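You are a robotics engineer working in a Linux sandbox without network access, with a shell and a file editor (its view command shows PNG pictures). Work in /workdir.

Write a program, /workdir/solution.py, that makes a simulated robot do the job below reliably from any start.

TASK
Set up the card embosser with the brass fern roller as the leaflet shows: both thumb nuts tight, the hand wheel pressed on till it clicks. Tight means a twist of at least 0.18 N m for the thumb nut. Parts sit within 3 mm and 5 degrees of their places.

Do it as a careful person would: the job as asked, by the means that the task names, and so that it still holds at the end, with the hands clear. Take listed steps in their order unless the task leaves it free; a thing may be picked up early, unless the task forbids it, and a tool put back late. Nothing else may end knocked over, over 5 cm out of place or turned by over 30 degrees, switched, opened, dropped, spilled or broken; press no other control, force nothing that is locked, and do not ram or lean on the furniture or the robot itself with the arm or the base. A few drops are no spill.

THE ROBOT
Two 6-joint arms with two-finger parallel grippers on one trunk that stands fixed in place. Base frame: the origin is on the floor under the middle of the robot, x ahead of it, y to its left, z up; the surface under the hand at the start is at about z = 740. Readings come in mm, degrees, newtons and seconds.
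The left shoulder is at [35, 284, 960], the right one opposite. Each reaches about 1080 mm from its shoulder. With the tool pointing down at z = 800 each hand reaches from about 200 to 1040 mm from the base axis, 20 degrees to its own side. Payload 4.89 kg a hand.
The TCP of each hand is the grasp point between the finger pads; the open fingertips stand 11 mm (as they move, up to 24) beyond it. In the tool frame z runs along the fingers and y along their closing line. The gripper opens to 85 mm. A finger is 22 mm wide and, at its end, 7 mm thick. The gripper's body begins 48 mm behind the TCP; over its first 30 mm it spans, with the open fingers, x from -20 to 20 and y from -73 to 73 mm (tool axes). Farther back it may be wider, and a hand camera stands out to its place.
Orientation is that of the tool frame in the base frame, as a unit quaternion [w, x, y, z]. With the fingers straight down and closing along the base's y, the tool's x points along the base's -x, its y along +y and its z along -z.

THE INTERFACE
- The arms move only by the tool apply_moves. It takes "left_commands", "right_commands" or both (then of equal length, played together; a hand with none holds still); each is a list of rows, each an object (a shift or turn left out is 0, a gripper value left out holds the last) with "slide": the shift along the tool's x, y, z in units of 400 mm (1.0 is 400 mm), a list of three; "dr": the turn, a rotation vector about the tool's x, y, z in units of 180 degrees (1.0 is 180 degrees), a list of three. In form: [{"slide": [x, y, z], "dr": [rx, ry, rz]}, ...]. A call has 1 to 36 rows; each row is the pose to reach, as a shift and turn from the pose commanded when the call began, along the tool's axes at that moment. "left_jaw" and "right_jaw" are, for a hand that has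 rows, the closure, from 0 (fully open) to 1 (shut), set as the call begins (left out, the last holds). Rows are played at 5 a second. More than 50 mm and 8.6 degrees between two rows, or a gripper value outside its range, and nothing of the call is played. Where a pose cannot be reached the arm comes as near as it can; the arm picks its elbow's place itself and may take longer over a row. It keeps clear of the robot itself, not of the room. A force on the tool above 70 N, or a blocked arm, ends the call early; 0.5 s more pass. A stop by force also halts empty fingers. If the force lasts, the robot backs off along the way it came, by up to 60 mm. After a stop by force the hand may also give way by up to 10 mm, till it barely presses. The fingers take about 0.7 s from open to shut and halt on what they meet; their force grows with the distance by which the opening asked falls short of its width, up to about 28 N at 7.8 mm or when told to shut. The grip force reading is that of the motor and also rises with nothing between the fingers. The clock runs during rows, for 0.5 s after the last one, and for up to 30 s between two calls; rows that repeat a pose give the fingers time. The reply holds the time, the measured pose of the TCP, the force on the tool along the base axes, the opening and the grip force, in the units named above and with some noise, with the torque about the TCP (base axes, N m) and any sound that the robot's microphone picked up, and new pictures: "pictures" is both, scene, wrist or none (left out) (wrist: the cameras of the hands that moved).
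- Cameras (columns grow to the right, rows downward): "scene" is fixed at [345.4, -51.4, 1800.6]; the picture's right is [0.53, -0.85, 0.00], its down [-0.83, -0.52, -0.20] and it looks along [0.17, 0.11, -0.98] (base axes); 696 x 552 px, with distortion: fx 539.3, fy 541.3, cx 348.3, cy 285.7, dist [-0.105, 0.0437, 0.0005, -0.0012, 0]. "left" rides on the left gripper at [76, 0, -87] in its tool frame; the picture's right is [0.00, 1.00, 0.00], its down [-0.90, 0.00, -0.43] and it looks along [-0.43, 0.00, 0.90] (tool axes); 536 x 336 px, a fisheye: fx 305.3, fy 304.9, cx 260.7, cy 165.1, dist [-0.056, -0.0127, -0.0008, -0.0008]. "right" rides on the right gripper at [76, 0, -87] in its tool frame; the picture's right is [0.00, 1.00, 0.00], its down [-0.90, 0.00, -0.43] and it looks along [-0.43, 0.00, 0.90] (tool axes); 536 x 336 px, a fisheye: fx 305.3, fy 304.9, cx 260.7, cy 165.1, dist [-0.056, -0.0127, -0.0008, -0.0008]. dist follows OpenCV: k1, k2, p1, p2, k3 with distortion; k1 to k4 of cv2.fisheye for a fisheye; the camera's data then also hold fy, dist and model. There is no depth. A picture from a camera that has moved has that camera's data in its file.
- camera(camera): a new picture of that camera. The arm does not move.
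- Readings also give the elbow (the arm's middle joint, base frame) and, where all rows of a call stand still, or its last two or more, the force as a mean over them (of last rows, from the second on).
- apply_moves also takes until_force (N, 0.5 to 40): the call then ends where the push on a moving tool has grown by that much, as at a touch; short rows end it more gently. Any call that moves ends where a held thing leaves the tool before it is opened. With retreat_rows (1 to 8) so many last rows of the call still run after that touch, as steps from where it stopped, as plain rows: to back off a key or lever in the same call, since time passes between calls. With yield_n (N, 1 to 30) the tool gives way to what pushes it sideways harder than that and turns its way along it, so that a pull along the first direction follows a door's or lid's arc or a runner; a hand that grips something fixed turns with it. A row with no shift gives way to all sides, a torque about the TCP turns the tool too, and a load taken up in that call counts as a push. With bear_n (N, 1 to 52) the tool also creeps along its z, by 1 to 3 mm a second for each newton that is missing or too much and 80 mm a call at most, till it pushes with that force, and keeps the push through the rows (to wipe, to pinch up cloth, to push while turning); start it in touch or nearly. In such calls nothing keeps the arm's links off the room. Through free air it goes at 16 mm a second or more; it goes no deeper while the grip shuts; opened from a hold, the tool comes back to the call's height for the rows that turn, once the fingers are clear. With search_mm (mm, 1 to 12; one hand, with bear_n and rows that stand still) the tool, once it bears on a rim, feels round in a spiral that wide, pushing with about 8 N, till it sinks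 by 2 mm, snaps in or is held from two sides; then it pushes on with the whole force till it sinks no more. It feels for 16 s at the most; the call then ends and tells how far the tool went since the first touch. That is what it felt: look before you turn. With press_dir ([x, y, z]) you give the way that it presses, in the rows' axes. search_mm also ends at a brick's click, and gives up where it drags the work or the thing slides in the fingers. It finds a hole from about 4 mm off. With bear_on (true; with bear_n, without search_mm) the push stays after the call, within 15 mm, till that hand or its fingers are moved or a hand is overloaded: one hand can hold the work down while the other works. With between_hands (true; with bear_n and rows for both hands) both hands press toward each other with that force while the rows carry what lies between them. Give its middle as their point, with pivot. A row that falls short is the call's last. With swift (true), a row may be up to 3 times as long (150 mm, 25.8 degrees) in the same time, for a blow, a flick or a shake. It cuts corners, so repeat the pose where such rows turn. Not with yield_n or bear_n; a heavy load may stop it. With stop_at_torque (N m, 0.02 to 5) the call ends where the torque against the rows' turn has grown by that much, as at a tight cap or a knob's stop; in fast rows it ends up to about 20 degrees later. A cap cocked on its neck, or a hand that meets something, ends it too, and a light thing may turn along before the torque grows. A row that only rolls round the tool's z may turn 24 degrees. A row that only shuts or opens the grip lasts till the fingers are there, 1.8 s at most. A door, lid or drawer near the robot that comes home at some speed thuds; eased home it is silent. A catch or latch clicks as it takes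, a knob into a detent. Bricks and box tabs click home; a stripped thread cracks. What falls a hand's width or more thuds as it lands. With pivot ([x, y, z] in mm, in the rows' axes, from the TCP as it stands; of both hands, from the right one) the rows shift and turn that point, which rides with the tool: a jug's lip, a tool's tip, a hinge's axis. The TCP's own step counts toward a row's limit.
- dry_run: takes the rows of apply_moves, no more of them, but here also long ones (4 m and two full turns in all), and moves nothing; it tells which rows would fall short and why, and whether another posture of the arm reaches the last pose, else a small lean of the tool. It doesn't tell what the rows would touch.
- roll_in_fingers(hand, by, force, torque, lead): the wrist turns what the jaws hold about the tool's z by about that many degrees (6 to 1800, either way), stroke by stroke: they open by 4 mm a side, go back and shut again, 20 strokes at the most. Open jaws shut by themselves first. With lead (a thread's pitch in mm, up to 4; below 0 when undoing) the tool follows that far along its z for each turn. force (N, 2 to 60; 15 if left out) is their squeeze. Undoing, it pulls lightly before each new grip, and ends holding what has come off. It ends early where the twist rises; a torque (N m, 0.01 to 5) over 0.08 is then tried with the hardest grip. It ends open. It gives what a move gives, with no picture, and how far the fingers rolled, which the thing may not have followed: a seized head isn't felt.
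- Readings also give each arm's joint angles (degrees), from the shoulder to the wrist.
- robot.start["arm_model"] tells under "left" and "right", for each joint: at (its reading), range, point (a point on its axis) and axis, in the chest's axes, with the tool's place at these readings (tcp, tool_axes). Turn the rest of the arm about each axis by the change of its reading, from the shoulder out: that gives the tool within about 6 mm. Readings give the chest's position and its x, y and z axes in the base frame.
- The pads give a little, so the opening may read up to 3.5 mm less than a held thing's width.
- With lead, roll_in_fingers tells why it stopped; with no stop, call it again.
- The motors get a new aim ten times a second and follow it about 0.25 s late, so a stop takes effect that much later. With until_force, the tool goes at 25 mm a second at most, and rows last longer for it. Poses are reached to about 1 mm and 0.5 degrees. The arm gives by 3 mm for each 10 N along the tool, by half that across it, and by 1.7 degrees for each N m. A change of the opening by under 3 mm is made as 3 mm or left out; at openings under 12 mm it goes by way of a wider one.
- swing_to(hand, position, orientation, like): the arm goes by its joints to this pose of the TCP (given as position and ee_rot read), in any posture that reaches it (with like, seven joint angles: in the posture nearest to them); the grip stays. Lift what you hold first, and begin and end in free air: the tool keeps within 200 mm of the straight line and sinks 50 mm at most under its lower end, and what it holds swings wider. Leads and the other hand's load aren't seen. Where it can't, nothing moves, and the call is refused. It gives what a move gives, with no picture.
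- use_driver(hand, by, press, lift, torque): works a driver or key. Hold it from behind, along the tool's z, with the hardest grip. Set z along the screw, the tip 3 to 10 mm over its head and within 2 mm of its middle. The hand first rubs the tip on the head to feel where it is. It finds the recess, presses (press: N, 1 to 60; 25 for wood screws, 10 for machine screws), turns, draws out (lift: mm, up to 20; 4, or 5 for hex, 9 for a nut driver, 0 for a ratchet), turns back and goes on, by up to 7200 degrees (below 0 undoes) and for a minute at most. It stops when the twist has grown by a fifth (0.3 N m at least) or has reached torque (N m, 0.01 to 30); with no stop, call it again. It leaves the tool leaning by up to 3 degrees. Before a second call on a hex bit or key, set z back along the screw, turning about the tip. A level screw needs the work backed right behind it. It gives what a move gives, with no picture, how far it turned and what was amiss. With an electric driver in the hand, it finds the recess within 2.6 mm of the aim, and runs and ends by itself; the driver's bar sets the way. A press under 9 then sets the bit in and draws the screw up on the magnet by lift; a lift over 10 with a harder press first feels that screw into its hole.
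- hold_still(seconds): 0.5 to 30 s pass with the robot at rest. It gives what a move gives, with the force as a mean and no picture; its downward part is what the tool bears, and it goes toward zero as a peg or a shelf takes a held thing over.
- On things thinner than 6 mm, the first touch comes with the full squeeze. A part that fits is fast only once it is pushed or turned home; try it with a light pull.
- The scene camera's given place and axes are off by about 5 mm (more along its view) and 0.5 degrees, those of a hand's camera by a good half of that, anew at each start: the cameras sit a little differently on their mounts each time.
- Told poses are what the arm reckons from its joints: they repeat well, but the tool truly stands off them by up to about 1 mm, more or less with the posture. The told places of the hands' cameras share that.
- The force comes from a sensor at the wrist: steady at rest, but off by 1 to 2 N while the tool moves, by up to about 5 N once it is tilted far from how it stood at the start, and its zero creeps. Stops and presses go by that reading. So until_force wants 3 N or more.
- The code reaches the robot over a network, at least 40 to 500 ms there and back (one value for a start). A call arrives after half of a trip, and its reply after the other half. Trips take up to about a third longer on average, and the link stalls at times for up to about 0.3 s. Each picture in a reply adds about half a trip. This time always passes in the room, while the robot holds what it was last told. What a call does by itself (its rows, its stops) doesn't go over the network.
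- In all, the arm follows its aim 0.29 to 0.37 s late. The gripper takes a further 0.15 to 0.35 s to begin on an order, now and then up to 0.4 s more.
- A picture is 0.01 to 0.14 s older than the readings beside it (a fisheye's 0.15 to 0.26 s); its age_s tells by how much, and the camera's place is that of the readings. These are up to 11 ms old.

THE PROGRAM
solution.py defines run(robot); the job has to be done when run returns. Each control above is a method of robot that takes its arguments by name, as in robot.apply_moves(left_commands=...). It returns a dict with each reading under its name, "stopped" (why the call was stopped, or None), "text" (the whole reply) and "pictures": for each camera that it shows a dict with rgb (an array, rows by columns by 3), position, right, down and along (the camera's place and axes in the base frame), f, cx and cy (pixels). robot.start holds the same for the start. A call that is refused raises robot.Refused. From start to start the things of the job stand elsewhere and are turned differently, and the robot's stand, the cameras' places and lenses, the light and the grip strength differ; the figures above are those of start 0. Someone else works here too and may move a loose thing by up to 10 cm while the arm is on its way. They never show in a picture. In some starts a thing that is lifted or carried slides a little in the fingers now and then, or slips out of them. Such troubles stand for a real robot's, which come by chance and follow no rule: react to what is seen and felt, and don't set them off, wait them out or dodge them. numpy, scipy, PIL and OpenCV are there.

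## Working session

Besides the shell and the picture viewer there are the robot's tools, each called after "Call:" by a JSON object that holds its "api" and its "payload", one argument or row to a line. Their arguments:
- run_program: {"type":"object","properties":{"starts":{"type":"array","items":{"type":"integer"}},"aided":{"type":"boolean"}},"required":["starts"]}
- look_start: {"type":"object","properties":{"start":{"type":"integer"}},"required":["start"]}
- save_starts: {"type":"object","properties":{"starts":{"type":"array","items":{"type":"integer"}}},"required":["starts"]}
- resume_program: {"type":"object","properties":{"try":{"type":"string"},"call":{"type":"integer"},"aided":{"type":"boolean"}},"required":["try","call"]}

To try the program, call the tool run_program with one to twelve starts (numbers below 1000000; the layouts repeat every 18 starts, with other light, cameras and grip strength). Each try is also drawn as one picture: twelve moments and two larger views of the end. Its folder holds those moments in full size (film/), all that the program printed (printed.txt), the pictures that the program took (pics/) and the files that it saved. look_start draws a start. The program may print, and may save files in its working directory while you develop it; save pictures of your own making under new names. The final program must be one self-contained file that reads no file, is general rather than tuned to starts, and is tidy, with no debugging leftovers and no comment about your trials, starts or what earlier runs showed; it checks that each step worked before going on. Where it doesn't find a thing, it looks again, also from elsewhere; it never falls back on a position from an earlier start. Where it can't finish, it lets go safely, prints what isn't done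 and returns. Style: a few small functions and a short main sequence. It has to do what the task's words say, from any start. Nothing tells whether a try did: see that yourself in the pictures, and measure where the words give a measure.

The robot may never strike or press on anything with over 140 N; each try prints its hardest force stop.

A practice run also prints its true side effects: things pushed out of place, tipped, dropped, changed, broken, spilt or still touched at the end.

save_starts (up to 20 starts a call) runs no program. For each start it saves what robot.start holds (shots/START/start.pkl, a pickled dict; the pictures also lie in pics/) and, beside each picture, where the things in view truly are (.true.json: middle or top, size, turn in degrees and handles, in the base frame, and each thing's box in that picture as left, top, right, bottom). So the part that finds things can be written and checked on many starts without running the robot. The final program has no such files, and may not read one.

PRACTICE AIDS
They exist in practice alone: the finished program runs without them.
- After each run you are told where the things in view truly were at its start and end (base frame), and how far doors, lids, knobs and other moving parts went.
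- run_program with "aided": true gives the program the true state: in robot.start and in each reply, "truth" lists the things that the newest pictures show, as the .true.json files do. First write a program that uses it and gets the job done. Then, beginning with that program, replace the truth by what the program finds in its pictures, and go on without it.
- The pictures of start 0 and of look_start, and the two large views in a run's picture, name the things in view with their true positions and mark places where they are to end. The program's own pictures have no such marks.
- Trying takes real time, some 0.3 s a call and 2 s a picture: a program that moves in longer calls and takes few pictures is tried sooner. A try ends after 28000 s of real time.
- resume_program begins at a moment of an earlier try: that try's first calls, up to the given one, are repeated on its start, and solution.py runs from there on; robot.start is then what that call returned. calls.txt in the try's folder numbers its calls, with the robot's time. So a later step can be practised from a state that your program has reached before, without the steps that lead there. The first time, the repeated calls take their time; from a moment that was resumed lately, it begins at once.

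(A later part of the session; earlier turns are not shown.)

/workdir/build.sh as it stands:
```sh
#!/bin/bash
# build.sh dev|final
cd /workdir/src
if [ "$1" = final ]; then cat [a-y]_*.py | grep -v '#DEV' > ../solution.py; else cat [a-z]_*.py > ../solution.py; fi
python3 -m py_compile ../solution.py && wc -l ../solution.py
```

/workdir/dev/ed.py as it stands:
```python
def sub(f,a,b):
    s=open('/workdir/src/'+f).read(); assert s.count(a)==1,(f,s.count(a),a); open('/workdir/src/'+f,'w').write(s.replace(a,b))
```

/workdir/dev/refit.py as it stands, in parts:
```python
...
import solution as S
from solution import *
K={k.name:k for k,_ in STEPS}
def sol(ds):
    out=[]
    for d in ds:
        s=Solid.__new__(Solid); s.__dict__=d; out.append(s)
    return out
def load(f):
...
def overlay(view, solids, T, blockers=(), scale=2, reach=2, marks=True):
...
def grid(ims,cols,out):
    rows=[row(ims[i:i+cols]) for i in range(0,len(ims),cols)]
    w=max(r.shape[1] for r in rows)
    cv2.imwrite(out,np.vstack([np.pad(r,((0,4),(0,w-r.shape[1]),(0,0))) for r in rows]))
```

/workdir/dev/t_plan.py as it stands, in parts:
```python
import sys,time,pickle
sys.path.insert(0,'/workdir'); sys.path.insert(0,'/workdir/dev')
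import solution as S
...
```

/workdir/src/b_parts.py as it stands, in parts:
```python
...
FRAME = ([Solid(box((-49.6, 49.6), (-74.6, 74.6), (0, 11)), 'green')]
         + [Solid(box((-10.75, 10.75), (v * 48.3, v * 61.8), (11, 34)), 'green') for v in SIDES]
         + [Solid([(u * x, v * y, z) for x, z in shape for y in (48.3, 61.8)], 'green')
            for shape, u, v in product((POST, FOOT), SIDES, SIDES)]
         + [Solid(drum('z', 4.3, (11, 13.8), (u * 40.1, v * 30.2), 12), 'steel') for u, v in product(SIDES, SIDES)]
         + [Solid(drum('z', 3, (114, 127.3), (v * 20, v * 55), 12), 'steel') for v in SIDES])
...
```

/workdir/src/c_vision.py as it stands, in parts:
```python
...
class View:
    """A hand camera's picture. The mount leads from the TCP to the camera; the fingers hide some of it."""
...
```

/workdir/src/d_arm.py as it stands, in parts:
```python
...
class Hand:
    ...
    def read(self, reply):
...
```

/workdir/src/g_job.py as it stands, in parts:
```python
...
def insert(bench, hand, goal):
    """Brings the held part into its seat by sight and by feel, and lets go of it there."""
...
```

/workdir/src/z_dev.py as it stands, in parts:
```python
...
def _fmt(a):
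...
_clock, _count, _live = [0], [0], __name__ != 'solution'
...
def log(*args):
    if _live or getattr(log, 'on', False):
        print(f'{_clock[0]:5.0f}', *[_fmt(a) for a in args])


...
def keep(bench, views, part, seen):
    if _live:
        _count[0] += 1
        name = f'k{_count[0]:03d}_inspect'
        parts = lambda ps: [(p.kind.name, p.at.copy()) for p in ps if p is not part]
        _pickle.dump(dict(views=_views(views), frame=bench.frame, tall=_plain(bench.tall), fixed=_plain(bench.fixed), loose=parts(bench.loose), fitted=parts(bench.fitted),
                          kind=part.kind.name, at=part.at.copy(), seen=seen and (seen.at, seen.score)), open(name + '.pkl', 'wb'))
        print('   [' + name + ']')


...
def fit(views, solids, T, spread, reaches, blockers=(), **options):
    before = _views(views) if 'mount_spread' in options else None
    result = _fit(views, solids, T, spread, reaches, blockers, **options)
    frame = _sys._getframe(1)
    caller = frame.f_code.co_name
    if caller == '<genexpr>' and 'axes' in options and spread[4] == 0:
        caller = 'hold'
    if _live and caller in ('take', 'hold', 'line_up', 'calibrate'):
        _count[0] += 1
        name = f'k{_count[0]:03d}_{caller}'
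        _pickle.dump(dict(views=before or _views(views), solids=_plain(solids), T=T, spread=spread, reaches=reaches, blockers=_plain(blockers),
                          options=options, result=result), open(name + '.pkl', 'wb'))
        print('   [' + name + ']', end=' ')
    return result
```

Call:
{"api": "run_program", "payload": {
  "starts": [59,60,61,62]
}}

```text
start 59: the program ran to its end; ended at 63 s after 31 calls; force stops 0; side effects: none; picture: runs/019_start59/film.png
truly, at the start (base frame, mm): rubber roller middle [735.0, 183.0, 772.0], turned 30.0 degrees; fern roller middle [793.0, 226.0, 772.0], turned 30.0 degrees; pressure block middle [703.0, -423.0, 752.0], turned 111.0 degrees; pressure block middle [784.0, -272.0, 752.0], turned 140.0 degrees; bridge plate middle [875.0, -359.0, 755.0], turned -83.0 degrees; thumb nut middle [900.0, -59.0, 747.0], turned -7.0 degrees; thumb nut middle [700.0, -173.0, 747.0], turned -54.0 degrees; hand wheel middle [1052.0, -341.0, 772.0], turned 176.0 degrees; roller cradle middle [794.0, 227.0, 757.0], turned -60.0 degrees; ribbed roller middle [855.0, 263.0, 772.0], turned 30.0 degrees
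truly, at the end (base frame, mm): rubber roller middle [735.0, 183.0, 772.0], turned 30.0 degrees; fern roller middle [793.0, 226.0, 772.0], turned 30.0 degrees; pressure block middle [703.0, -423.0, 752.0], turned 111.0 degrees; pressure block middle [784.0, -272.0, 752.0], turned 140.0 degrees; bridge plate middle [875.0, -359.0, 755.0], turned -83.0 degrees; thumb nut middle [900.0, -59.0, 747.0], turned -7.0 degrees; thumb nut middle [700.0, -173.0, 747.0], turned -54.0 degrees; hand wheel middle [1052.0, -341.0, 772.0], turned 176.0 degrees; gift tray middle [705.0, 520.0, 760.0], turned -90.0 degrees; embosser leaflet middle [1029.0, -60.0, 873.0], turned -90.0 degrees
    7 frame 0.69 <833.5 -75.9 746.1 | 0.0 0.0 -0.0>
    9 leaflet 0.99 <928.7 -76.0 746.1 | 0.0 0.0 -0.2> (0.69, 0.71, 0.93, 0.99)
   [k001_calibrate]    27 calibrated right 5 0.59 <835.1 -74.9 740.9 | 0.0 0.0 -0.0> <2.3 -32.8 -103.2 | -0.2 -0.2 -0.0>
   [k002_calibrate]    47 calibrated left 4 0.69 <835.1 -74.9 740.2 | 0.0 0.0 0.1> <2.4 -31.0 -112.7 | 0.2 0.3 -0.1>
   52 survey ((rubber roller, 0.87, <730.4 190.7 772.2 | 0.0 0.0 30.5>), (bridge plate, 0.81, <876.1 -356.9 739.9 | 0.0 0.0 6.7>), (thumb nut, 0.77, <701.1 -171.7 740.4 | 0.0 0.0 -16.1>), (pressure block, 0.75, <785.4 -270.1 739.7 | 0.0 0.0 47.4>), (fern roller, 0.64, <792.8 227.2 772.0 | 0.0 0.0 30.5>))
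   59 survey ((bridge plate, 0.99, <875.0 -359.1 740.1 | 0.0 0.0 6.6>), (pressure block, 0.93, <702.9 -422.7 739.7 | 0.0 0.0 20.3>), (thumb nut, 0.93, <700.1 -172.7 740.5 | 0.0 0.0 -7.7>), (rubber roller, 0.87, <730.4 190.7 772.2 | 0.0 0.0 30.5>), (pressure block, 0.83, <784.4 -271.5 739.8 | 0.0 0.0 50.5>), (hand wheel, 0.75, <1049.4 -340.8 772.1 | 0.0 0.0 178.0>), (pressure block, 0.67, <1100.9 -344.7 755.0 | -10.4 -89.6 -10.4>), (fern roller, 0.64, <792.8 227.2 772.0 | 0.0 0.0 30.5>))
   63 survey ((bridge plate, 0.99, <875.0 -359.1 740.1 | 0.0 0.0 6.6>), (pressure block, 0.94, <702.6 -422.3 739.8 | 0.0 0.0 20.1>), (thumb nut, 0.93, <700.1 -172.7 740.5 | 0.0 0.0 -7.7>), (pressure block, 0.89, <783.7 -271.7 739.7 | 0.0 0.0 49.0>), (rubber roller, 0.87, <730.4 190.7 772.2 | 0.0 0.0 30.5>), (thumb nut, 0.77, <899.3 -59.4 740.5 | 0.0 0.0 5.1>), (hand wheel, 0.75, <1049.4 -340.8 772.1 | 0.0 0.0 178.0>), (pressure block, 0.67, <1100.9 -344.7 755.0 | -10.4 -89.6 -10.4>), (fern roller, 0.64, <792.8 227.2 772.0 | 0.0 0.0 30.5>))
   63 part rubber roller 0.87 <730.4 190.7 772.2 | 0.0 0.0 30.5> [730.37 190.69 772.16]
   63 part pressure block 0.94 <702.6 -422.3 739.8 | 0.0 0.0 20.1> [702.60 -422.25 753.00]
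   63 part pressure block 0.89 <783.7 -271.7 739.7 | 0.0 0.0 49.0> [783.74 -271.71 752.99]
   63 part thumb nut 0.93 <700.1 -172.7 740.5 | 0.0 0.0 -7.7> [700.11 -172.71 747.93]
   63 part thumb nut 0.77 <899.3 -59.4 740.5 | 0.0 0.0 5.1> [899.32 -59.45 747.91]
   63 part fern roller 0.64 <792.8 227.2 772.0 | 0.0 0.0 30.5> [792.81 227.17 772.02]
   63 part bridge plate 0.99 <875.0 -359.1 740.1 | 0.0 0.0 6.6> [875.05 -359.12 748.08]
   63 part hand wheel 0.75 <1049.4 -340.8 772.1 | 0.0 0.0 178.0> [1049.49 -338.14 772.10]
   63 hemmed (thumb nut, hand wheel)

start 60: the program ran to its end; ended at 77 s after 33 calls; force stops 0; side effects: none; picture: runs/019_start60/film.png
truly, at the start (base frame, mm): rubber roller middle [766.0, 432.0, 772.0], turned 5.0 degrees; fern roller middle [837.0, 447.0, 772.0], turned 5.0 degrees; pressure block middle [799.0, -269.0, 752.0], turned 29.0 degrees; pressure block middle [1052.0, -126.0, 752.0], turned -174.0 degrees; bridge plate middle [734.0, -66.0, 755.0], turned -129.0 degrees; thumb nut middle [775.0, 213.0, 747.0], turned 82.0 degrees; thumb nut middle [866.0, -208.0, 747.0], turned -52.0 degrees; hand wheel middle [900.0, -116.0, 772.0], turned 167.0 degrees
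truly, at the end (base frame, mm): rubber roller middle [766.0, 432.0, 772.0], turned 5.0 degrees; fern roller middle [837.0, 447.0, 772.0], turned 5.0 degrees; pressure block middle [799.0, -269.0, 752.0], turned 29.0 degrees; pressure block middle [1052.0, -126.0, 752.0], turned -174.0 degrees; bridge plate middle [734.0, -66.0, 755.0], turned -129.0 degrees; thumb nut middle [775.0, 213.0, 747.0], turned 82.0 degrees; thumb nut middle [866.0, -208.0, 747.0], turned -52.0 degrees; hand wheel middle [900.0, -116.0, 772.0], turned 167.0 degrees; chock block middle [898.0, -115.0, 746.0], turned -102.0 degrees
    7 frame 0 None
   10 frame 0.19 <832.8 147.8 739.8 | 0.0 0.0 -24.6>
   15 frame 0.69 <836.5 115.8 739.1 | 0.0 0.0 -0.6>
   18 leaflet 0.98 <933.3 114.9 739.1 | 0.0 0.0 -0.4> (0.59, 0.59, 0.97, 0.98)
   [k001_calibrate]    35 calibrated right 4 0.62 <834.4 124.2 740.6 | 0.0 0.0 -0.0> <2.7 -34.7 -113.2 | -0.3 0.4 -0.4>
   [k002_calibrate]    63 calibrated left 5 0.62 <835.6 124.9 740.8 | 0.0 0.0 -0.1> <0.5 -28.4 -115.8 | -0.0 0.1 -0.1>
   68 survey ((thumb nut, 0.90, <775.4 212.4 740.5 | 0.0 0.0 -16.3>), (hand wheel, 0.83, <900.5 -117.7 771.8 | 0.0 0.0 -15.1>), (rubber roller, 0.83, <765.9 440.2 772.2 | 0.0 0.0 4.8>), (bridge plate, 0.64, <733.2 -65.3 740.1 | 0.0 0.0 -40.0>), (fern roller, 0.53, <837.8 446.4 772.1 | 0.0 0.0 4.4>), (hand wheel, 0.50, <914.7 -139.9 751.6 | 90.0 -2.6 -2.6>))
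   77 survey ((bridge plate, 0.96, <732.9 -66.6 740.3 | 0.0 0.0 -39.0>), (thumb nut, 0.90, <775.4 212.4 740.5 | 0.0 0.0 -16.3>), (thumb nut, 0.87, <864.0 -209.1 740.4 | 0.0 0.0 -1.2>), (hand wheel, 0.83, <900.5 -117.7 771.8 | 0.0 0.0 -15.1>), (pressure block, 0.83, <1051.3 -126.7 739.7 | 0.0 0.0 -85.2>), (rubber roller, 0.83, <765.9 440.2 772.2 | 0.0 0.0 4.8>), (pressure block, 0.80, <798.6 -270.7 739.8 | 0.0 0.0 -60.8>), (fern roller, 0.53, <837.8 446.4 772.1 | 0.0 0.0 4.4>), (hand wheel, 0.50, <914.7 -139.9 751.6 | 90.0 -2.6 -2.6>), (pressure block, 0.48, <925.3 -113.0 763.8 | 178.3 -24.7 -0.0>))
   77 part rubber roller 0.83 <765.9 440.2 772.2 | 0.0 0.0 4.8> [765.92 440.15 772.22]
   77 part pressure block 0.83 <1051.3 -126.7 739.7 | 0.0 0.0 -85.2> [1051.35 -126.68 752.98]
   77 part pressure block 0.80 <798.6 -270.7 739.8 | 0.0 0.0 -60.8> [798.61 -270.68 753.08]
   77 part thumb nut 0.90 <775.4 212.4 740.5 | 0.0 0.0 -16.3> [775.40 212.42 747.92]
   77 part thumb nut 0.87 <864.0 -209.1 740.4 | 0.0 0.0 -1.2> [864.02 -209.11 747.83]
   77 part fern roller 0.53 <837.8 446.4 772.1 | 0.0 0.0 4.4> [837.81 446.45 772.10]
   77 part bridge plate 0.96 <732.9 -66.6 740.3 | 0.0 0.0 -39.0> [732.90 -66.65 748.29]
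   77 part hand wheel 0.83 <900.5 -117.7 771.8 | 0.0 0.0 -15.1> [899.82 -120.34 771.85]
   77 hemmed (pressure block)

start 61: the program ran to its end; ended at 78 s after 35 calls; force stops 0; side effects: none; picture: runs/019_start61/film.png
truly, at the start (base frame, mm): rubber roller middle [546.0, 323.0, 772.0], turned -7.0 degrees; fern roller middle [619.0, 322.0, 772.0], turned -7.0 degrees; pressure block middle [617.0, -410.0, 752.0], turned -92.0 degrees; pressure block middle [709.0, -179.0, 752.0], turned 44.0 degrees; bridge plate middle [893.0, -405.0, 755.0], turned -174.0 degrees; thumb nut middle [781.0, -370.0, 747.0], turned -39.0 degrees; thumb nut middle [661.0, -277.0, 747.0], turned -147.0 degrees; hand wheel middle [939.0, -231.0, 772.0], turned 178.0 degrees; ribbed roller middle [690.0, 314.0, 772.0], turned -7.0 degrees; roller cradle middle [620.0, 322.0, 757.0], turned -97.0 degrees; embosser leaflet middle [867.0, 28.0, 873.0], turned -92.0 degrees
truly, at the end (base frame, mm): rubber roller middle [546.0, 323.0, 772.0], turned -7.0 degrees; fern roller middle [619.0, 322.0, 772.0], turned -7.0 degrees; pressure block middle [617.0, -410.0, 752.0], turned -92.0 degrees; pressure block middle [709.0, -179.0, 752.0], turned 44.0 degrees; bridge plate middle [893.0, -405.0, 755.0], turned -174.0 degrees; thumb nut middle [781.0, -370.0, 747.0], turned -39.0 degrees; thumb nut middle [661.0, -277.0, 747.0], turned -147.0 degrees; hand wheel middle [939.0, -231.0, 772.0], turned 178.0 degrees; gift tray middle [555.0, 570.0, 760.0], turned -90.0 degrees; roller cradle middle [620.0, 322.0, 757.0], turned -97.0 degrees; ribbed roller middle [690.0, 314.0, 772.0], turned -7.0 degrees; chock block middle [937.0, -231.0, 746.0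], turned -92.0 degrees; orange sock middle [544.0, 779.0, 746.0], its own corners (two of the hem, then the upper outer ends) [[442.0, 883.0, 747.0], [504.0, 726.0, 747.0], [678.0, 706.0, 748.0], [681.0, 763.0, 749.0]], the middle of its top edge [522.0, 797.0, 743.0], 100% lying open
 survey ((bridge plate, 0.76, <892.4 -403.9 739.8 | 0.0 0.0 -84.4>), (rubber roller, 0.73, <546.8 331.4 772.0 | 0.0 0.0 -7.3>), (fern roller, 0.63, <619.3 322.4 772.0 | 0.0 0.0 -6.6>), (thumb nut, 0.47, <660.4 -274.7 740.5 | 0.0 0.0 -3.6>))
   67 survey ((bridge plate, 0.95, <892.8 -404.7 740.0 | 0.0 0.0 -83.9>), (thumb nut, 0.94, <660.7 -277.0 740.5 | 0.0 0.0 -20.7>), (thumb nut, 0.89, <780.4 -369.6 740.4 | 0.0 0.0 -16.9>), (pressure block, 0.84, <709.5 -178.9 739.6 | 0.0 0.0 -47.6>), (rubber roller, 0.73, <546.8 331.4 772.0 | 0.0 0.0 -7.3>), (fern roller, 0.63, <619.3 322.4 772.0 | 0.0 0.0 -6.6>), (pressure block, 0.60, <617.0 -410.4 739.7 | 0.0 0.0 -2.7>), (pressure block, 0.50, <952.0 -226.7 739.8 | 0.0 0.0 -4.5>))
   72 survey ((bridge plate, 0.95, <892.8 -404.7 740.0 | 0.0 0.0 -83.9>), (thumb nut, 0.94, <660.7 -277.0 740.5 | 0.0 0.0 -20.7>), (thumb nut, 0.89, <780.4 -369.6 740.4 | 0.0 0.0 -16.9>), (pressure block, 0.84, <709.5 -178.9 739.6 | 0.0 0.0 -47.6>), (rubber roller, 0.73, <546.8 331.4 772.0 | 0.0 0.0 -7.3>), (pressure block, 0.72, <617.1 -409.3 739.6 | 0.0 0.0 -0.1>), (fern roller, 0.63, <619.3 322.4 772.0 | 0.0 0.0 -6.6>), (pressure block, 0.59, <946.0 -253.0 754.7 | -83.4 -58.9 -83.4>))
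   78 survey ((thumb nut, 1.00, <780.4 -370.6 740.5 | 0.0 0.0 5.5>), (bridge plate, 0.99, <892.7 -405.3 740.1 | 0.0 0.0 -84.3>), (thumb nut, 0.94, <660.7 -277.0 740.5 | 0.0 0.0 -20.7>), (pressure block, 0.84, <709.5 -178.9 739.6 | 0.0 0.0 -47.6>), (rubber roller, 0.73, <546.8 331.4 772.0 | 0.0 0.0 -7.3>), (pressure block, 0.72, <617.1 -409.3 739.6 | 0.0 0.0 -0.1>), (hand wheel, 0.65, <940.2 -225.7 765.7 | 0.0 0.0 6.9>), (fern roller, 0.63, <619.3 322.4 772.0 | 0.0 0.0 -6.6>), (pressure block, 0.34, <951.2 -218.6 750.6 | 6.7 -124.1 -124.1>))
   78 part rubber roller 0.73 <546.8 331.4 772.0 | 0.0 0.0 -7.3> [546.80 331.41 772.04]
   78 part pressure block 0.84 <709.5 -178.9 739.6 | 0.0 0.0 -47.6> [709.52 -178.90 752.90]
   78 part pressure block 0.72 <617.1 -409.3 739.6 | 0.0 0.0 -0.1> [617.10 -409.26 752.89]
   78 part thumb nut 1.00 <780.4 -370.6 740.5 | 0.0 0.0 5.5> [780.37 -370.58 747.91]
   78 part thumb nut 0.94 <660.7 -277.0 740.5 | 0.0 0.0 -20.7> [660.68 -277.04 747.92]
   78 part fern roller 0.63 <619.3 322.4 772.0 | 0.0 0.0 -6.6> [619.32 322.43 771.96]
   78 part bridge plate 0.99 <892.7 -405.3 740.1 | 0.0 0.0 -84.3> [892.67 -405.30 748.02]
   78 part hand wheel 0.65 <940.2 -225.7 765.7 | 0.0 0.0 6.9> [940.51 -228.35 765.72]
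   78 hemmed (hand wheel)

start 62: the program ran to its end; ended at 78 s after 35 calls; force stops 0; side effects: none; picture: runs/019_start62/film.png
truly, at the start (base frame, mm): rubber roller middle [733.0, 333.0, 772.0], turned -2.0 degrees; fern roller middle [805.0, 340.0, 772.0], turned -2.0 degrees; pressure block middle [682.0, -117.0, 752.0], turned -172.0 degrees; pressure block middle [764.0, -328.0, 752.0], turned 9.0 degrees; bridge plate middle [771.0, -218.0, 755.0], turned -98.0 degrees; thumb nut middle [955.0, -424.0, 747.0], turned -139.0 degrees; thumb nut middle [871.0, -368.0, 747.0], turned -11.0 degrees; hand wheel middle [1029.0, -285.0, 772.0], turned -168.0 degrees
truly, at the end (base frame, mm): rubber roller middle [733.0, 333.0, 772.0], turned -2.0 degrees; fern roller middle [805.0, 340.0, 772.0], turned -2.0 degrees; pressure block middle [682.0, -117.0, 752.0], turned -172.0 degrees; pressure block middle [764.0, -328.0, 752.0], turned 9.0 degrees; bridge plate middle [771.0, -218.0, 755.0], turned -98.0 degrees; thumb nut middle [955.0, -424.0, 747.0], turned -139.0 degrees; thumb nut middle [871.0, -368.0, 747.0], turned -11.0 degrees; hand wheel middle [1029.0, -285.0, 772.0], turned -168.0 degrees; gift tray middle [655.0, 570.0, 760.0], turned -90.0 degrees; chock block middle [1027.0, -285.0, 746.0], turned -78.0 degrees
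9.7>), (pressure block, 0.74, <683.4 -118.8 739.7 | 0.0 0.0 -80.8>), (rubber roller, 0.68, <734.2 342.0 772.0 | 0.0 0.0 -1.8>), (fern roller, 0.63, <806.5 339.0 772.0 | 0.0 0.0 -1.9>), (thumb nut, 0.51, <875.0 -375.8 755.5 | 179.8 -7.6 -0.0>))
   68 survey ((thumb nut, 0.92, <871.2 -368.3 740.5 | 0.0 0.0 -15.1>), (bridge plate, 0.83, <771.0 -219.6 740.1 | 0.0 0.0 -7.4>), (pressure block, 0.78, <764.4 -328.6 739.7 | 0.0 0.0 98.0>), (pressure block, 0.74, <683.4 -118.8 739.7 | 0.0 0.0 -80.8>), (pressure block, 0.72, <1040.7 -289.1 739.7 | 0.0 0.0 4.7>), (rubber roller, 0.68, <734.2 342.0 772.0 | 0.0 0.0 -1.8>), (fern roller, 0.63, <806.5 339.0 772.0 | 0.0 0.0 -1.9>), (thumb nut, 0.51, <954.5 -424.5 740.4 | 0.0 0.0 6.7>))
   73 survey ((thumb nut, 0.92, <871.2 -368.3 740.5 | 0.0 0.0 -15.1>), (bridge plate, 0.83, <771.0 -219.6 740.1 | 0.0 0.0 -7.4>), (pressure block, 0.78, <764.4 -328.6 739.7 | 0.0 0.0 98.0>), (pressure block, 0.77, <682.4 -117.0 739.7 | 0.0 0.0 -80.1>), (pressure block, 0.72, <1040.7 -289.1 739.7 | 0.0 0.0 4.7>), (rubber roller, 0.68, <734.2 342.0 772.0 | 0.0 0.0 -1.8>), (fern roller, 0.63, <806.5 339.0 772.0 | 0.0 0.0 -1.9>), (thumb nut, 0.51, <954.5 -424.5 740.4 | 0.0 0.0 6.7>))
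   78 survey ((thumb nut, 0.92, <871.2 -368.3 740.5 | 0.0 0.0 -15.1>), (hand wheel, 0.89, <1029.4 -283.0 772.0 | 0.0 0.0 -167.7>), (thumb nut, 0.88, <954.8 -424.5 740.4 | 0.0 0.0 -16.4>), (bridge plate, 0.83, <771.0 -219.6 740.1 | 0.0 0.0 -7.4>), (pressure block, 0.78, <764.4 -328.6 739.7 | 0.0 0.0 98.0>), (pressure block, 0.77, <682.4 -117.0 739.7 | 0.0 0.0 -80.1>), (rubber roller, 0.68, <734.2 342.0 772.0 | 0.0 0.0 -1.8>), (fern roller, 0.63, <806.5 339.0 772.0 | 0.0 0.0 -1.9>), (pressure block, 0.33, <1047.5 -267.2 739.8 | 0.0 0.0 -66.8>))
   78 part rubber roller 0.68 <734.2 342.0 772.0 | 0.0 0.0 -1.8> [734.20 342.02 772.01]
   78 part pressure block 0.78 <764.4 -328.6 739.7 | 0.0 0.0 98.0> [764.36 -328.58 752.90]
   78 part pressure block 0.77 <682.4 -117.0 739.7 | 0.0 0.0 -80.1> [682.38 -117.04 752.99]
   78 part thumb nut 0.92 <871.2 -368.3 740.5 | 0.0 0.0 -15.1> [871.20 -368.35 747.91]
   78 part thumb nut 0.88 <954.8 -424.5 740.4 | 0.0 0.0 -16.4> [954.77 -424.54 747.89]
   78 part fern roller 0.63 <806.5 339.0 772.0 | 0.0 0.0 -1.9> [806.51 339.00 772.04]
   78 part bridge plate 0.83 <771.0 -219.6 740.1 | 0.0 0.0 -7.4> [771.01 -219.60 748.10]
   78 part hand wheel 0.89 <1029.4 -283.0 772.0 | 0.0 0.0 -167.7> [1028.85 -280.32 771.99]
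   78 hemmed (hand wheel)
```

```bash
cd /workdir; for d in runs/019*; do echo $d; cut -c1-170 $d/printed.txt; done
```

```text
runs/019_start59
    7 frame 0.69 <833.5 -75.9 746.1 | 0.0 0.0 -0.0>
    9 leaflet 0.99 <928.7 -76.0 746.1 | 0.0 0.0 -0.2> (0.69, 0.71, 0.93, 0.99)
   [k001_calibrate]    27 calibrated right 5 0.59 <835.1 -74.9 740.9 | 0.0 0.0 -0.0> <2.3 -32.8 -103.2 | -0.2 -0.2 -0.0>
   [k002_calibrate]    47 calibrated left 4 0.69 <835.1 -74.9 740.2 | 0.0 0.0 0.1> <2.4 -31.0 -112.7 | 0.2 0.3 -0.1>
   52 survey ((rubber roller, 0.87, <730.4 190.7 772.2 | 0.0 0.0 30.5>), (bridge plate, 0.81, <876.1 -356.9 739.9 | 0.0 0.0 6.7>), (thumb nut, 0.77, <701.1 -171.7 740.4 |
   59 survey ((bridge plate, 0.99, <875.0 -359.1 740.1 | 0.0 0.0 6.6>), (pressure block, 0.93, <702.9 -422.7 739.7 | 0.0 0.0 20.3>), (thumb nut, 0.93, <700.1 -172.7 740.5
   63 survey ((bridge plate, 0.99, <875.0 -359.1 740.1 | 0.0 0.0 6.6>), (pressure block, 0.94, <702.6 -422.3 739.8 | 0.0 0.0 20.1>), (thumb nut, 0.93, <700.1 -172.7 740.5
   63 part rubber roller 0.87 <730.4 190.7 772.2 | 0.0 0.0 30.5> [730.37 190.69 772.16]
   63 part pressure block 0.94 <702.6 -422.3 739.8 | 0.0 0.0 20.1> [702.60 -422.25 753.00]
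   63 part pressure block 0.89 <783.7 -271.7 739.7 | 0.0 0.0 49.0> [783.74 -271.71 752.99]
   63 part thumb nut 0.93 <700.1 -172.7 740.5 | 0.0 0.0 -7.7> [700.11 -172.71 747.93]
   63 part thumb nut 0.77 <899.3 -59.4 740.5 | 0.0 0.0 5.1> [899.32 -59.45 747.91]
   63 part fern roller 0.64 <792.8 227.2 772.0 | 0.0 0.0 30.5> [792.81 227.17 772.02]
   63 part bridge plate 0.99 <875.0 -359.1 740.1 | 0.0 0.0 6.6> [875.05 -359.12 748.08]
   63 part hand wheel 0.75 <1049.4 -340.8 772.1 | 0.0 0.0 178.0> [1049.49 -338.14 772.10]
   63 hemmed (thumb nut, hand wheel)
runs/019_start60
    7 frame 0 None
   10 frame 0.19 <832.8 147.8 739.8 | 0.0 0.0 -24.6>
   15 frame 0.69 <836.5 115.8 739.1 | 0.0 0.0 -0.6>
   18 leaflet 0.98 <933.3 114.9 739.1 | 0.0 0.0 -0.4> (0.59, 0.59, 0.97, 0.98)
   [k001_calibrate]    35 calibrated right 4 0.62 <834.4 124.2 740.6 | 0.0 0.0 -0.0> <2.7 -34.7 -113.2 | -0.3 0.4 -0.4>
   [k002_calibrate]    63 calibrated left 5 0.62 <835.6 124.9 740.8 | 0.0 0.0 -0.1> <0.5 -28.4 -115.8 | -0.0 0.1 -0.1>
   68 survey ((thumb nut, 0.90, <775.4 212.4 740.5 | 0.0 0.0 -16.3>), (hand wheel, 0.83, <900.5 -117.7 771.8 | 0.0 0.0 -15.1>), (rubber roller, 0.83, <765.9 440.2 772.2 |
   77 survey ((bridge plate, 0.96, <732.9 -66.6 740.3 | 0.0 0.0 -39.0>), (thumb nut, 0.90, <775.4 212.4 740.5 | 0.0 0.0 -16.3>), (thumb nut, 0.87, <864.0 -209.1 740.4 | 0
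   77 part rubber roller 0.83 <765.9 440.2 772.2 | 0.0 0.0 4.8> [765.92 440.15 772.22]
   77 part pressure block 0.83 <1051.3 -126.7 739.7 | 0.0 0.0 -85.2> [1051.35 -126.68 752.98]
   77 part pressure block 0.80 <798.6 -270.7 739.8 | 0.0 0.0 -60.8> [798.61 -270.68 753.08]
   77 part thumb nut 0.90 <775.4 212.4 740.5 | 0.0 0.0 -16.3> [775.40 212.42 747.92]
   77 part thumb nut 0.87 <864.0 -209.1 740.4 | 0.0 0.0 -1.2> [864.02 -209.11 747.83]
   77 part fern roller 0.53 <837.8 446.4 772.1 | 0.0 0.0 4.4> [837.81 446.45 772.10]
   77 part bridge plate 0.96 <732.9 -66.6 740.3 | 0.0 0.0 -39.0> [732.90 -66.65 748.29]
   77 part hand wheel 0.83 <900.5 -117.7 771.8 | 0.0 0.0 -15.1> [899.82 -120.34 771.85]
   77 hemmed (pressure block)
runs/019_start61
    8 frame 0.79 <688.2 -27.1 738.1 | 0.0 0.0 0.1>
   10 leaflet 0.83 <774.6 28.5 738.1 | 0.0 0.0 -2.2> (0.57, 0.57, 0.59, 0.83)
   [k001_calibrate]    30 calibrated right 5 0.68 <685.1 -25.1 740.2 | 0.0 0.0 0.1> <1.4 -33.3 -115.2 | 0.1 0.1 -0.1>
   [k002_calibrate]    56 calibrated left 5 0.76 <684.9 -24.6 740.0 | 0.0 0.0 0.0> <0.2 -30.0 -108.1 | 0.1 0.1 -0.0>
   61 survey ((bridge plate, 0.76, <892.4 -403.9 739.8 | 0.0 0.0 -84.4>), (rubber roller, 0.73, <546.8 331.4 772.0 | 0.0 0.0 -7.3>), (fern roller, 0.63, <619.3 322.4 772.
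   67 survey ((bridge plate, 0.95, <892.8 -404.7 740.0 | 0.0 0.0 -83.9>), (thumb nut, 0.94, <660.7 -277.0 740.5 | 0.0 0.0 -20.7>), (thumb nut, 0.89, <780.4 -369.6 740.4 |
   72 survey ((bridge plate, 0.95, <892.8 -404.7 740.0 | 0.0 0.0 -83.9>), (thumb nut, 0.94, <660.7 -277.0 740.5 | 0.0 0.0 -20.7>), (thumb nut, 0.89, <780.4 -369.6 740.4 |
   78 survey ((thumb nut, 1.00, <780.4 -370.6 740.5 | 0.0 0.0 5.5>), (bridge plate, 0.99, <892.7 -405.3 740.1 | 0.0 0.0 -84.3>), (thumb nut, 0.94, <660.7 -277.0 740.5 | 0
   78 part rubber roller 0.73 <546.8 331.4 772.0 | 0.0 0.0 -7.3> [546.80 331.41 772.04]
   78 part pressure block 0.84 <709.5 -178.9 739.6 | 0.0 0.0 -47.6> [709.52 -178.90 752.90]
   78 part pressure block 0.72 <617.1 -409.3 739.6 | 0.0 0.0 -0.1> [617.10 -409.26 752.89]
   78 part thumb nut 1.00 <780.4 -370.6 740.5 | 0.0 0.0 5.5> [780.37 -370.58 747.91]
   78 part thumb nut 0.94 <660.7 -277.0 740.5 | 0.0 0.0 -20.7> [660.68 -277.04 747.92]
   78 part fern roller 0.63 <619.3 322.4 772.0 | 0.0 0.0 -6.6> [619.32 322.43 771.96]
   78 part bridge plate 0.99 <892.7 -405.3 740.1 | 0.0 0.0 -84.3> [892.67 -405.30 748.02]
   78 part hand wheel 0.65 <940.2 -225.7 765.7 | 0.0 0.0 6.9> [940.51 -228.35 765.72]
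   78 hemmed (hand wheel)
runs/019_start62
    7 frame 0.43 <789.0 -28.9 741.0 | 0.0 0.0 0.6>
   10 leaflet 0.99 <878.7 -27.9 741.0 | 0.0 0.0 1.5> (0.61, 0.66, 0.80, 0.99)
   [k001_calibrate]    30 calibrated right 5 0.51 <785.1 -24.9 740.6 | 0.0 0.0 0.1> <2.4 -32.1 -112.5 | 0.1 0.2 -0.0>
   [k002_calibrate]    55 calibrated left 5 0.72 <785.8 -25.0 741.7 | 0.0 0.0 -0.2> <1.7 -32.8 -119.2 | -0.1 0.0 0.2>
   61 survey ((bridge plate, 0.83, <771.0 -219.6 740.1 | 0.0 0.0 -7.4>), (pressure block, 0.77, <765.1 -331.2 739.7 | 0.0 0.0 -79.7>), (pressure block, 0.74, <683.4 -118.
   68 survey ((thumb nut, 0.92, <871.2 -368.3 740.5 | 0.0 0.0 -15.1>), (bridge plate, 0.83, <771.0 -219.6 740.1 | 0.0 0.0 -7.4>), (pressure block, 0.78, <764.4 -328.6 739
   73 survey ((thumb nut, 0.92, <871.2 -368.3 740.5 | 0.0 0.0 -15.1>), (bridge plate, 0.83, <771.0 -219.6 740.1 | 0.0 0.0 -7.4>), (pressure block, 0.78, <764.4 -328.6 739
   78 survey ((thumb nut, 0.92, <871.2 -368.3 740.5 | 0.0 0.0 -15.1>), (hand wheel, 0.89, <1029.4 -283.0 772.0 | 0.0 0.0 -167.7>), (thumb nut, 0.88, <954.8 -424.5 740.4 |
   78 part rubber roller 0.68 <734.2 342.0 772.0 | 0.0 0.0 -1.8> [734.20 342.02 772.01]
   78 part pressure block 0.78 <764.4 -328.6 739.7 | 0.0 0.0 98.0> [764.36 -328.58 752.90]
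   78 part pressure block 0.77 <682.4 -117.0 739.7 | 0.0 0.0 -80.1> [682.38 -117.04 752.99]
   78 part thumb nut 0.92 <871.2 -368.3 740.5 | 0.0 0.0 -15.1> [871.20 -368.35 747.91]
   78 part thumb nut 0.88 <954.8 -424.5 740.4 | 0.0 0.0 -16.4> [954.77 -424.54 747.89]
   78 part fern roller 0.63 <806.5 339.0 772.0 | 0.0 0.0 -1.9> [806.51 339.00 772.04]
   78 part bridge plate 0.83 <771.0 -219.6 740.1 | 0.0 0.0 -7.4> [771.01 -219.60 748.10]
   78 part hand wheel 0.89 <1029.4 -283.0 772.0 | 0.0 0.0 -167.7> [1028.85 -280.32 771.99]
   78 hemmed (hand wheel)
```

```bash
cd /workdir; python3 - <<'E'
import sys; sys.path.insert(0,'/workdir/dev')
from ed import sub
sub('z_dev.py',"""        print(f'{_clock[0]:5.0f}', *[_fmt(a) for a in args])
""","""        _say(f'{_clock[0]:5.0f}', *[_fmt(a) for a in args])


_print = print


def _say(*args, end='\\n'):
    _print(*args, end=end, file=open('log.txt', 'a') if _live else _sys.stdout)


def print(*args):
    _print(f'{_clock[0]:.0f}', *args)
    if _live:
        _say(f'{_clock[0]:5.0f} !!', *args)
""")
sub('z_dev.py',"print('   [' + name + ']')","_say('   [' + name + ']', end=' ')")
sub('z_dev.py',"print('   [' + name + ']', end=' ')\n    return","_say('   [' + name + ']', end=' ')\n    return")
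s=open('dev/refit.py').read()
s=s.replace("from solution import *\n","from solution import *\nfrom builtins import print\n")
s+='''

def load_bench(run):
    d=pickle.load(open(run+'/bench.pkl','rb'))
    d['mount']=dict(zip(('left','right'),d['mounts']))
    d['looks']=[(n,c,View(v[0],v[1],d['mount'][n],sol(v[3]))) for n,c,v in d['looks']]
    d['tall']=sol(d['tall']); d['fixed']=sol(d['fixed'])
    return d
'''
open('dev/refit.py','w').write(s)
E
./build.sh dev; cd dev; cat > v7.py <<'E'
from refit import *
d=load_bench('/workdir/runs/019_start60')
print([(n,c) for n,c,v in d['looks']])
ims=[overlay(v,FRAME,d['frames'][1],scale=1) for n,c,v in d['looks'][:3]]
d=load_bench('/workdir/runs/019_start62')
ims+=[overlay(v,FRAME,d['frames'][1],scale=1) for n,c,v in d['looks'][:1]]
vs=[v for n,c,v in d['looks'] if n=='right'][2:7]
ims+=[overlay(v,FRAME,d['frames'][1],scale=1) for v in vs]
grid(ims,3,'/workdir/pics/v7.png')
E
python3 v7.py
```

```text
1395 ../solution.py
[('right', 'find_frame'), ('right', 'find_frame'), ('right', 'find_frame'), ('right', 'find_leaflet'), ('right', 'calibrate'), ('right', 'calibrate'), ('right', 'calibrate'), ('right', 'calibrate'), ('left', 'calibrate'), ('left', 'calibrate'), ('left', 'calibrate'), ('left', 'calibrate'), ('left', 'calibrate'), ('left', 'look_round'), ('right', 'look_round')]
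```

View /workdir/pics/v7.png

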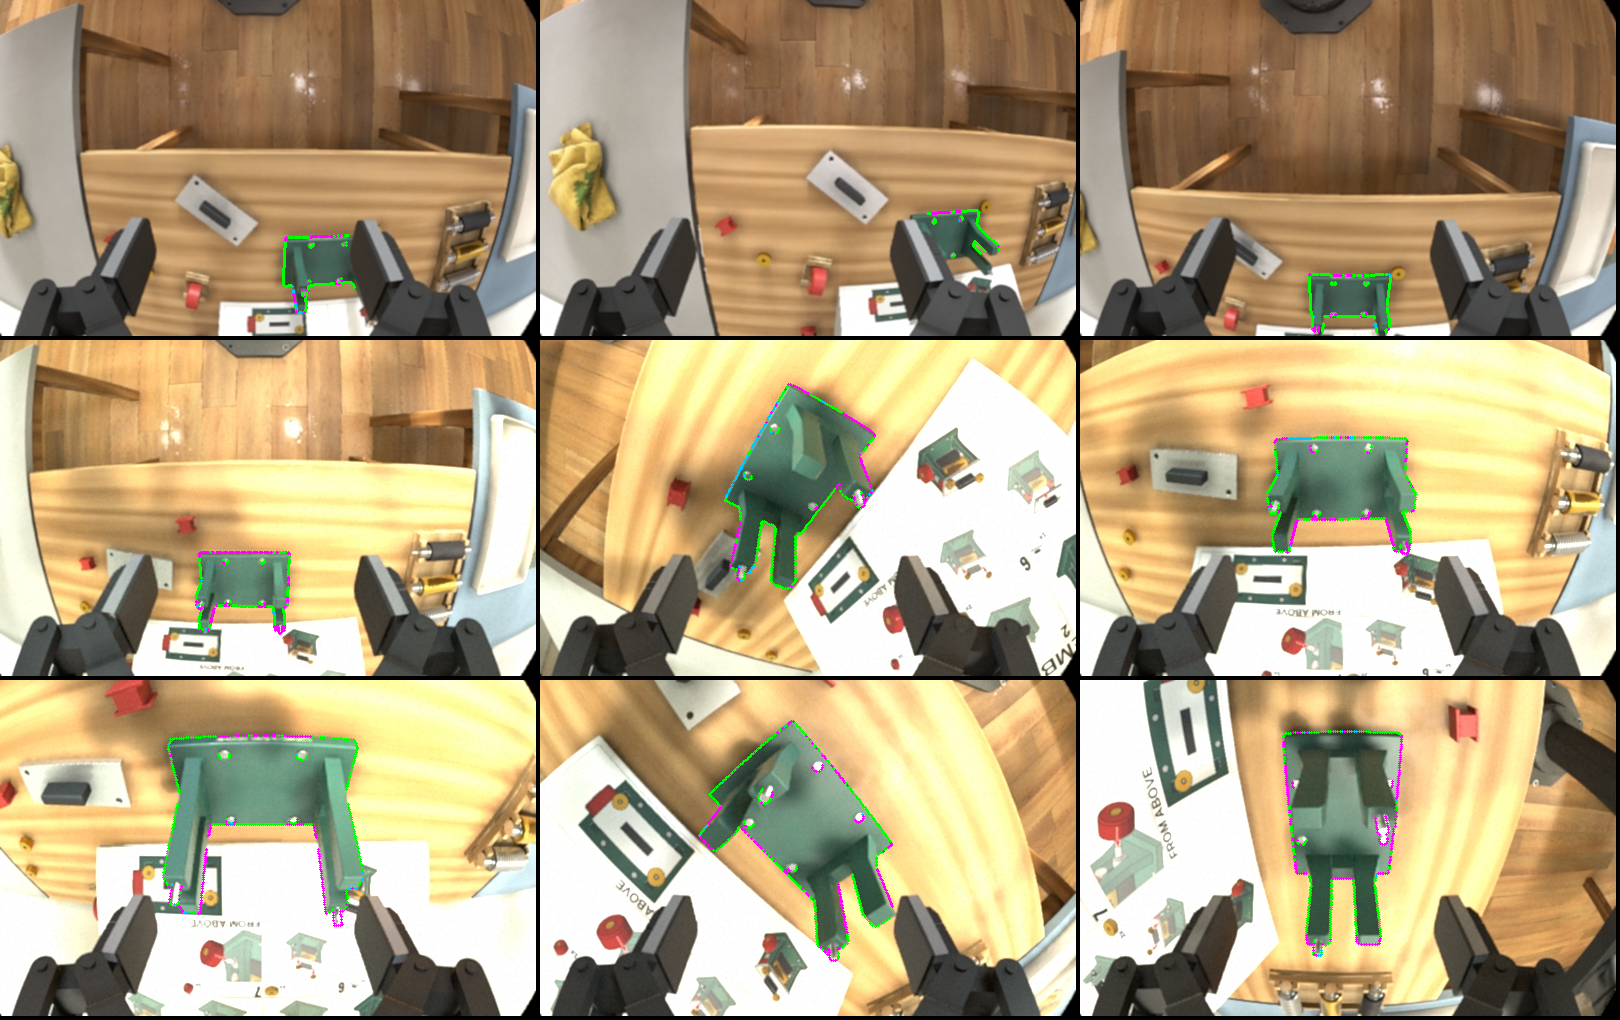

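```bash
cd /workdir/dev; cat > v8.py <<'E'
from refit import *
np.set_printoptions(suppress=True,precision=2)
def stat(rgb):
    lg=np.log(rgb.astype(np.float32)+6); r=lg[...,0]-lg[...,1]; b=lg[...,2]-lg[...,1]
    m=(r>0.05)&(r<0.5)&(b<-0.2)&(b>-0.8)
    g=np.percentile(rgb[m][:,1],80); sel=m&(abs(rgb[...,1]-g)<8)
    return f'{g:.0f}/{np.median(r[sel]):.2f}/{np.median(b[sel]):.2f}'
for s in range(18):
    st=pickle.load(open(f'/workdir/shots/{s}/start.pkl','rb'))
    print(s,*[stat(st['pictures'][n]['rgb']) for n in('left','right')],end=' | ')
print()
for s in (59,60,61,62):
    d=load_bench(f'/workdir/runs/019_start{s}')
    for n in('left','right'): print(s,n,*[stat(v.lens['rgb']) for m,c,v in d['looks'] if m==n][:8])
print(*[stat(v.lens['rgb']) for f in sorted(glob.glob('/workdir/runs/016_start36/k0[0-6][05]_*.pkl')) for v in load(f)['views']])
E
python3 v8.py
```

```text
0 139/0.20/-0.36 142/0.22/-0.36 | 1 143/0.23/-0.38 159/0.21/-0.35 | 2 122/0.26/-0.46 132/0.24/-0.44 | 3 143/0.17/-0.33 171/0.21/-0.35 | 4 134/0.25/-0.43 154/0.21/-0.36 | 5 151/0.23/-0.39 119/0.20/-0.36 | 6 149/0.22/-0.40 164/0.18/-0.37 | 7 141/0.24/-0.36 143/0.25/-0.41 | 8 147/0.26/-0.42 156/0.21/-0.37 | 9 196/0.21/-0.34 171/0.20/-0.33 | 10 135/0.23/-0.40 162/0.21/-0.38 | 11 125/0.25/-0.44 138/0.18/-0.38 | 12 110/0.23/-0.39 135/0.21/-0.36 | 13 150/0.26/-0.45 144/0.24/-0.44 | 14 201/0.23/-0.41 182/0.24/-0.39 | 15 147/0.24/-0.44 167/0.21/-0.39 | 16 147/0.26/-0.42 168/0.27/-0.38 | 17 126/0.22/-0.37 161/0.22/-0.36 | 
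59 left 154/0.20/-0.35 145/0.20/-0.35 150/0.20/-0.36 126/0.22/-0.36 155/0.21/-0.36
59 right 142/0.28/-0.40 144/0.26/-0.38 134/0.27/-0.40 142/0.26/-0.37 149/0.26/-0.38 160/0.25/-0.34 150/0.25/-0.35 163/0.26/-0.36
60 left 120/0.26/-0.38 158/0.24/-0.38 141/0.25/-0.39 140/0.24/-0.39 117/0.26/-0.39 163/0.25/-0.39
60 right 147/0.23/-0.37 159/0.23/-0.35 139/0.25/-0.39 143/0.23/-0.36 141/0.23/-0.36 146/0.23/-0.36 131/0.23/-0.33 121/0.23/-0.33
61 left 153/0.20/-0.38 144/0.20/-0.40 168/0.21/-0.41 164/0.21/-0.41 164/0.21/-0.41 137/0.22/-0.43
61 right 136/0.20/-0.42 135/0.21/-0.43 132/0.20/-0.44 155/0.19/-0.41 138/0.20/-0.44 141/0.19/-0.38 135/0.19/-0.39 135/0.19/-0.41
62 left 150/0.25/-0.45 145/0.25/-0.47 154/0.26/-0.49 135/0.25/-0.48 131/0.25/-0.49 134/0.26/-0.49
62 right 205/0.20/-0.40 220/0.14/-0.42 221/0.13/-0.44 224/0.12/-0.43 223/0.13/-0.44 220/0.14/-0.39 220/0.14/-0.38 228/0.10/-0.42
126/0.24/-0.39 147/0.22/-0.39 139/0.23/-0.40 148/0.19/-0.34 136/0.21/-0.40 134/0.22/-0.39 139/0.21/-0.40 149/0.19/-0.34 150/0.19/-0.34 151/0.20/-0.38 155/0.20/-0.36 155/0.19/-0.34 145/0.19/-0.34 112/0.26/-0.41 121/0.23/-0.40 161/0.22/-0.39 149/0.22/-0.40 127/0.23/-0.41 142/0.22/-0.37
```

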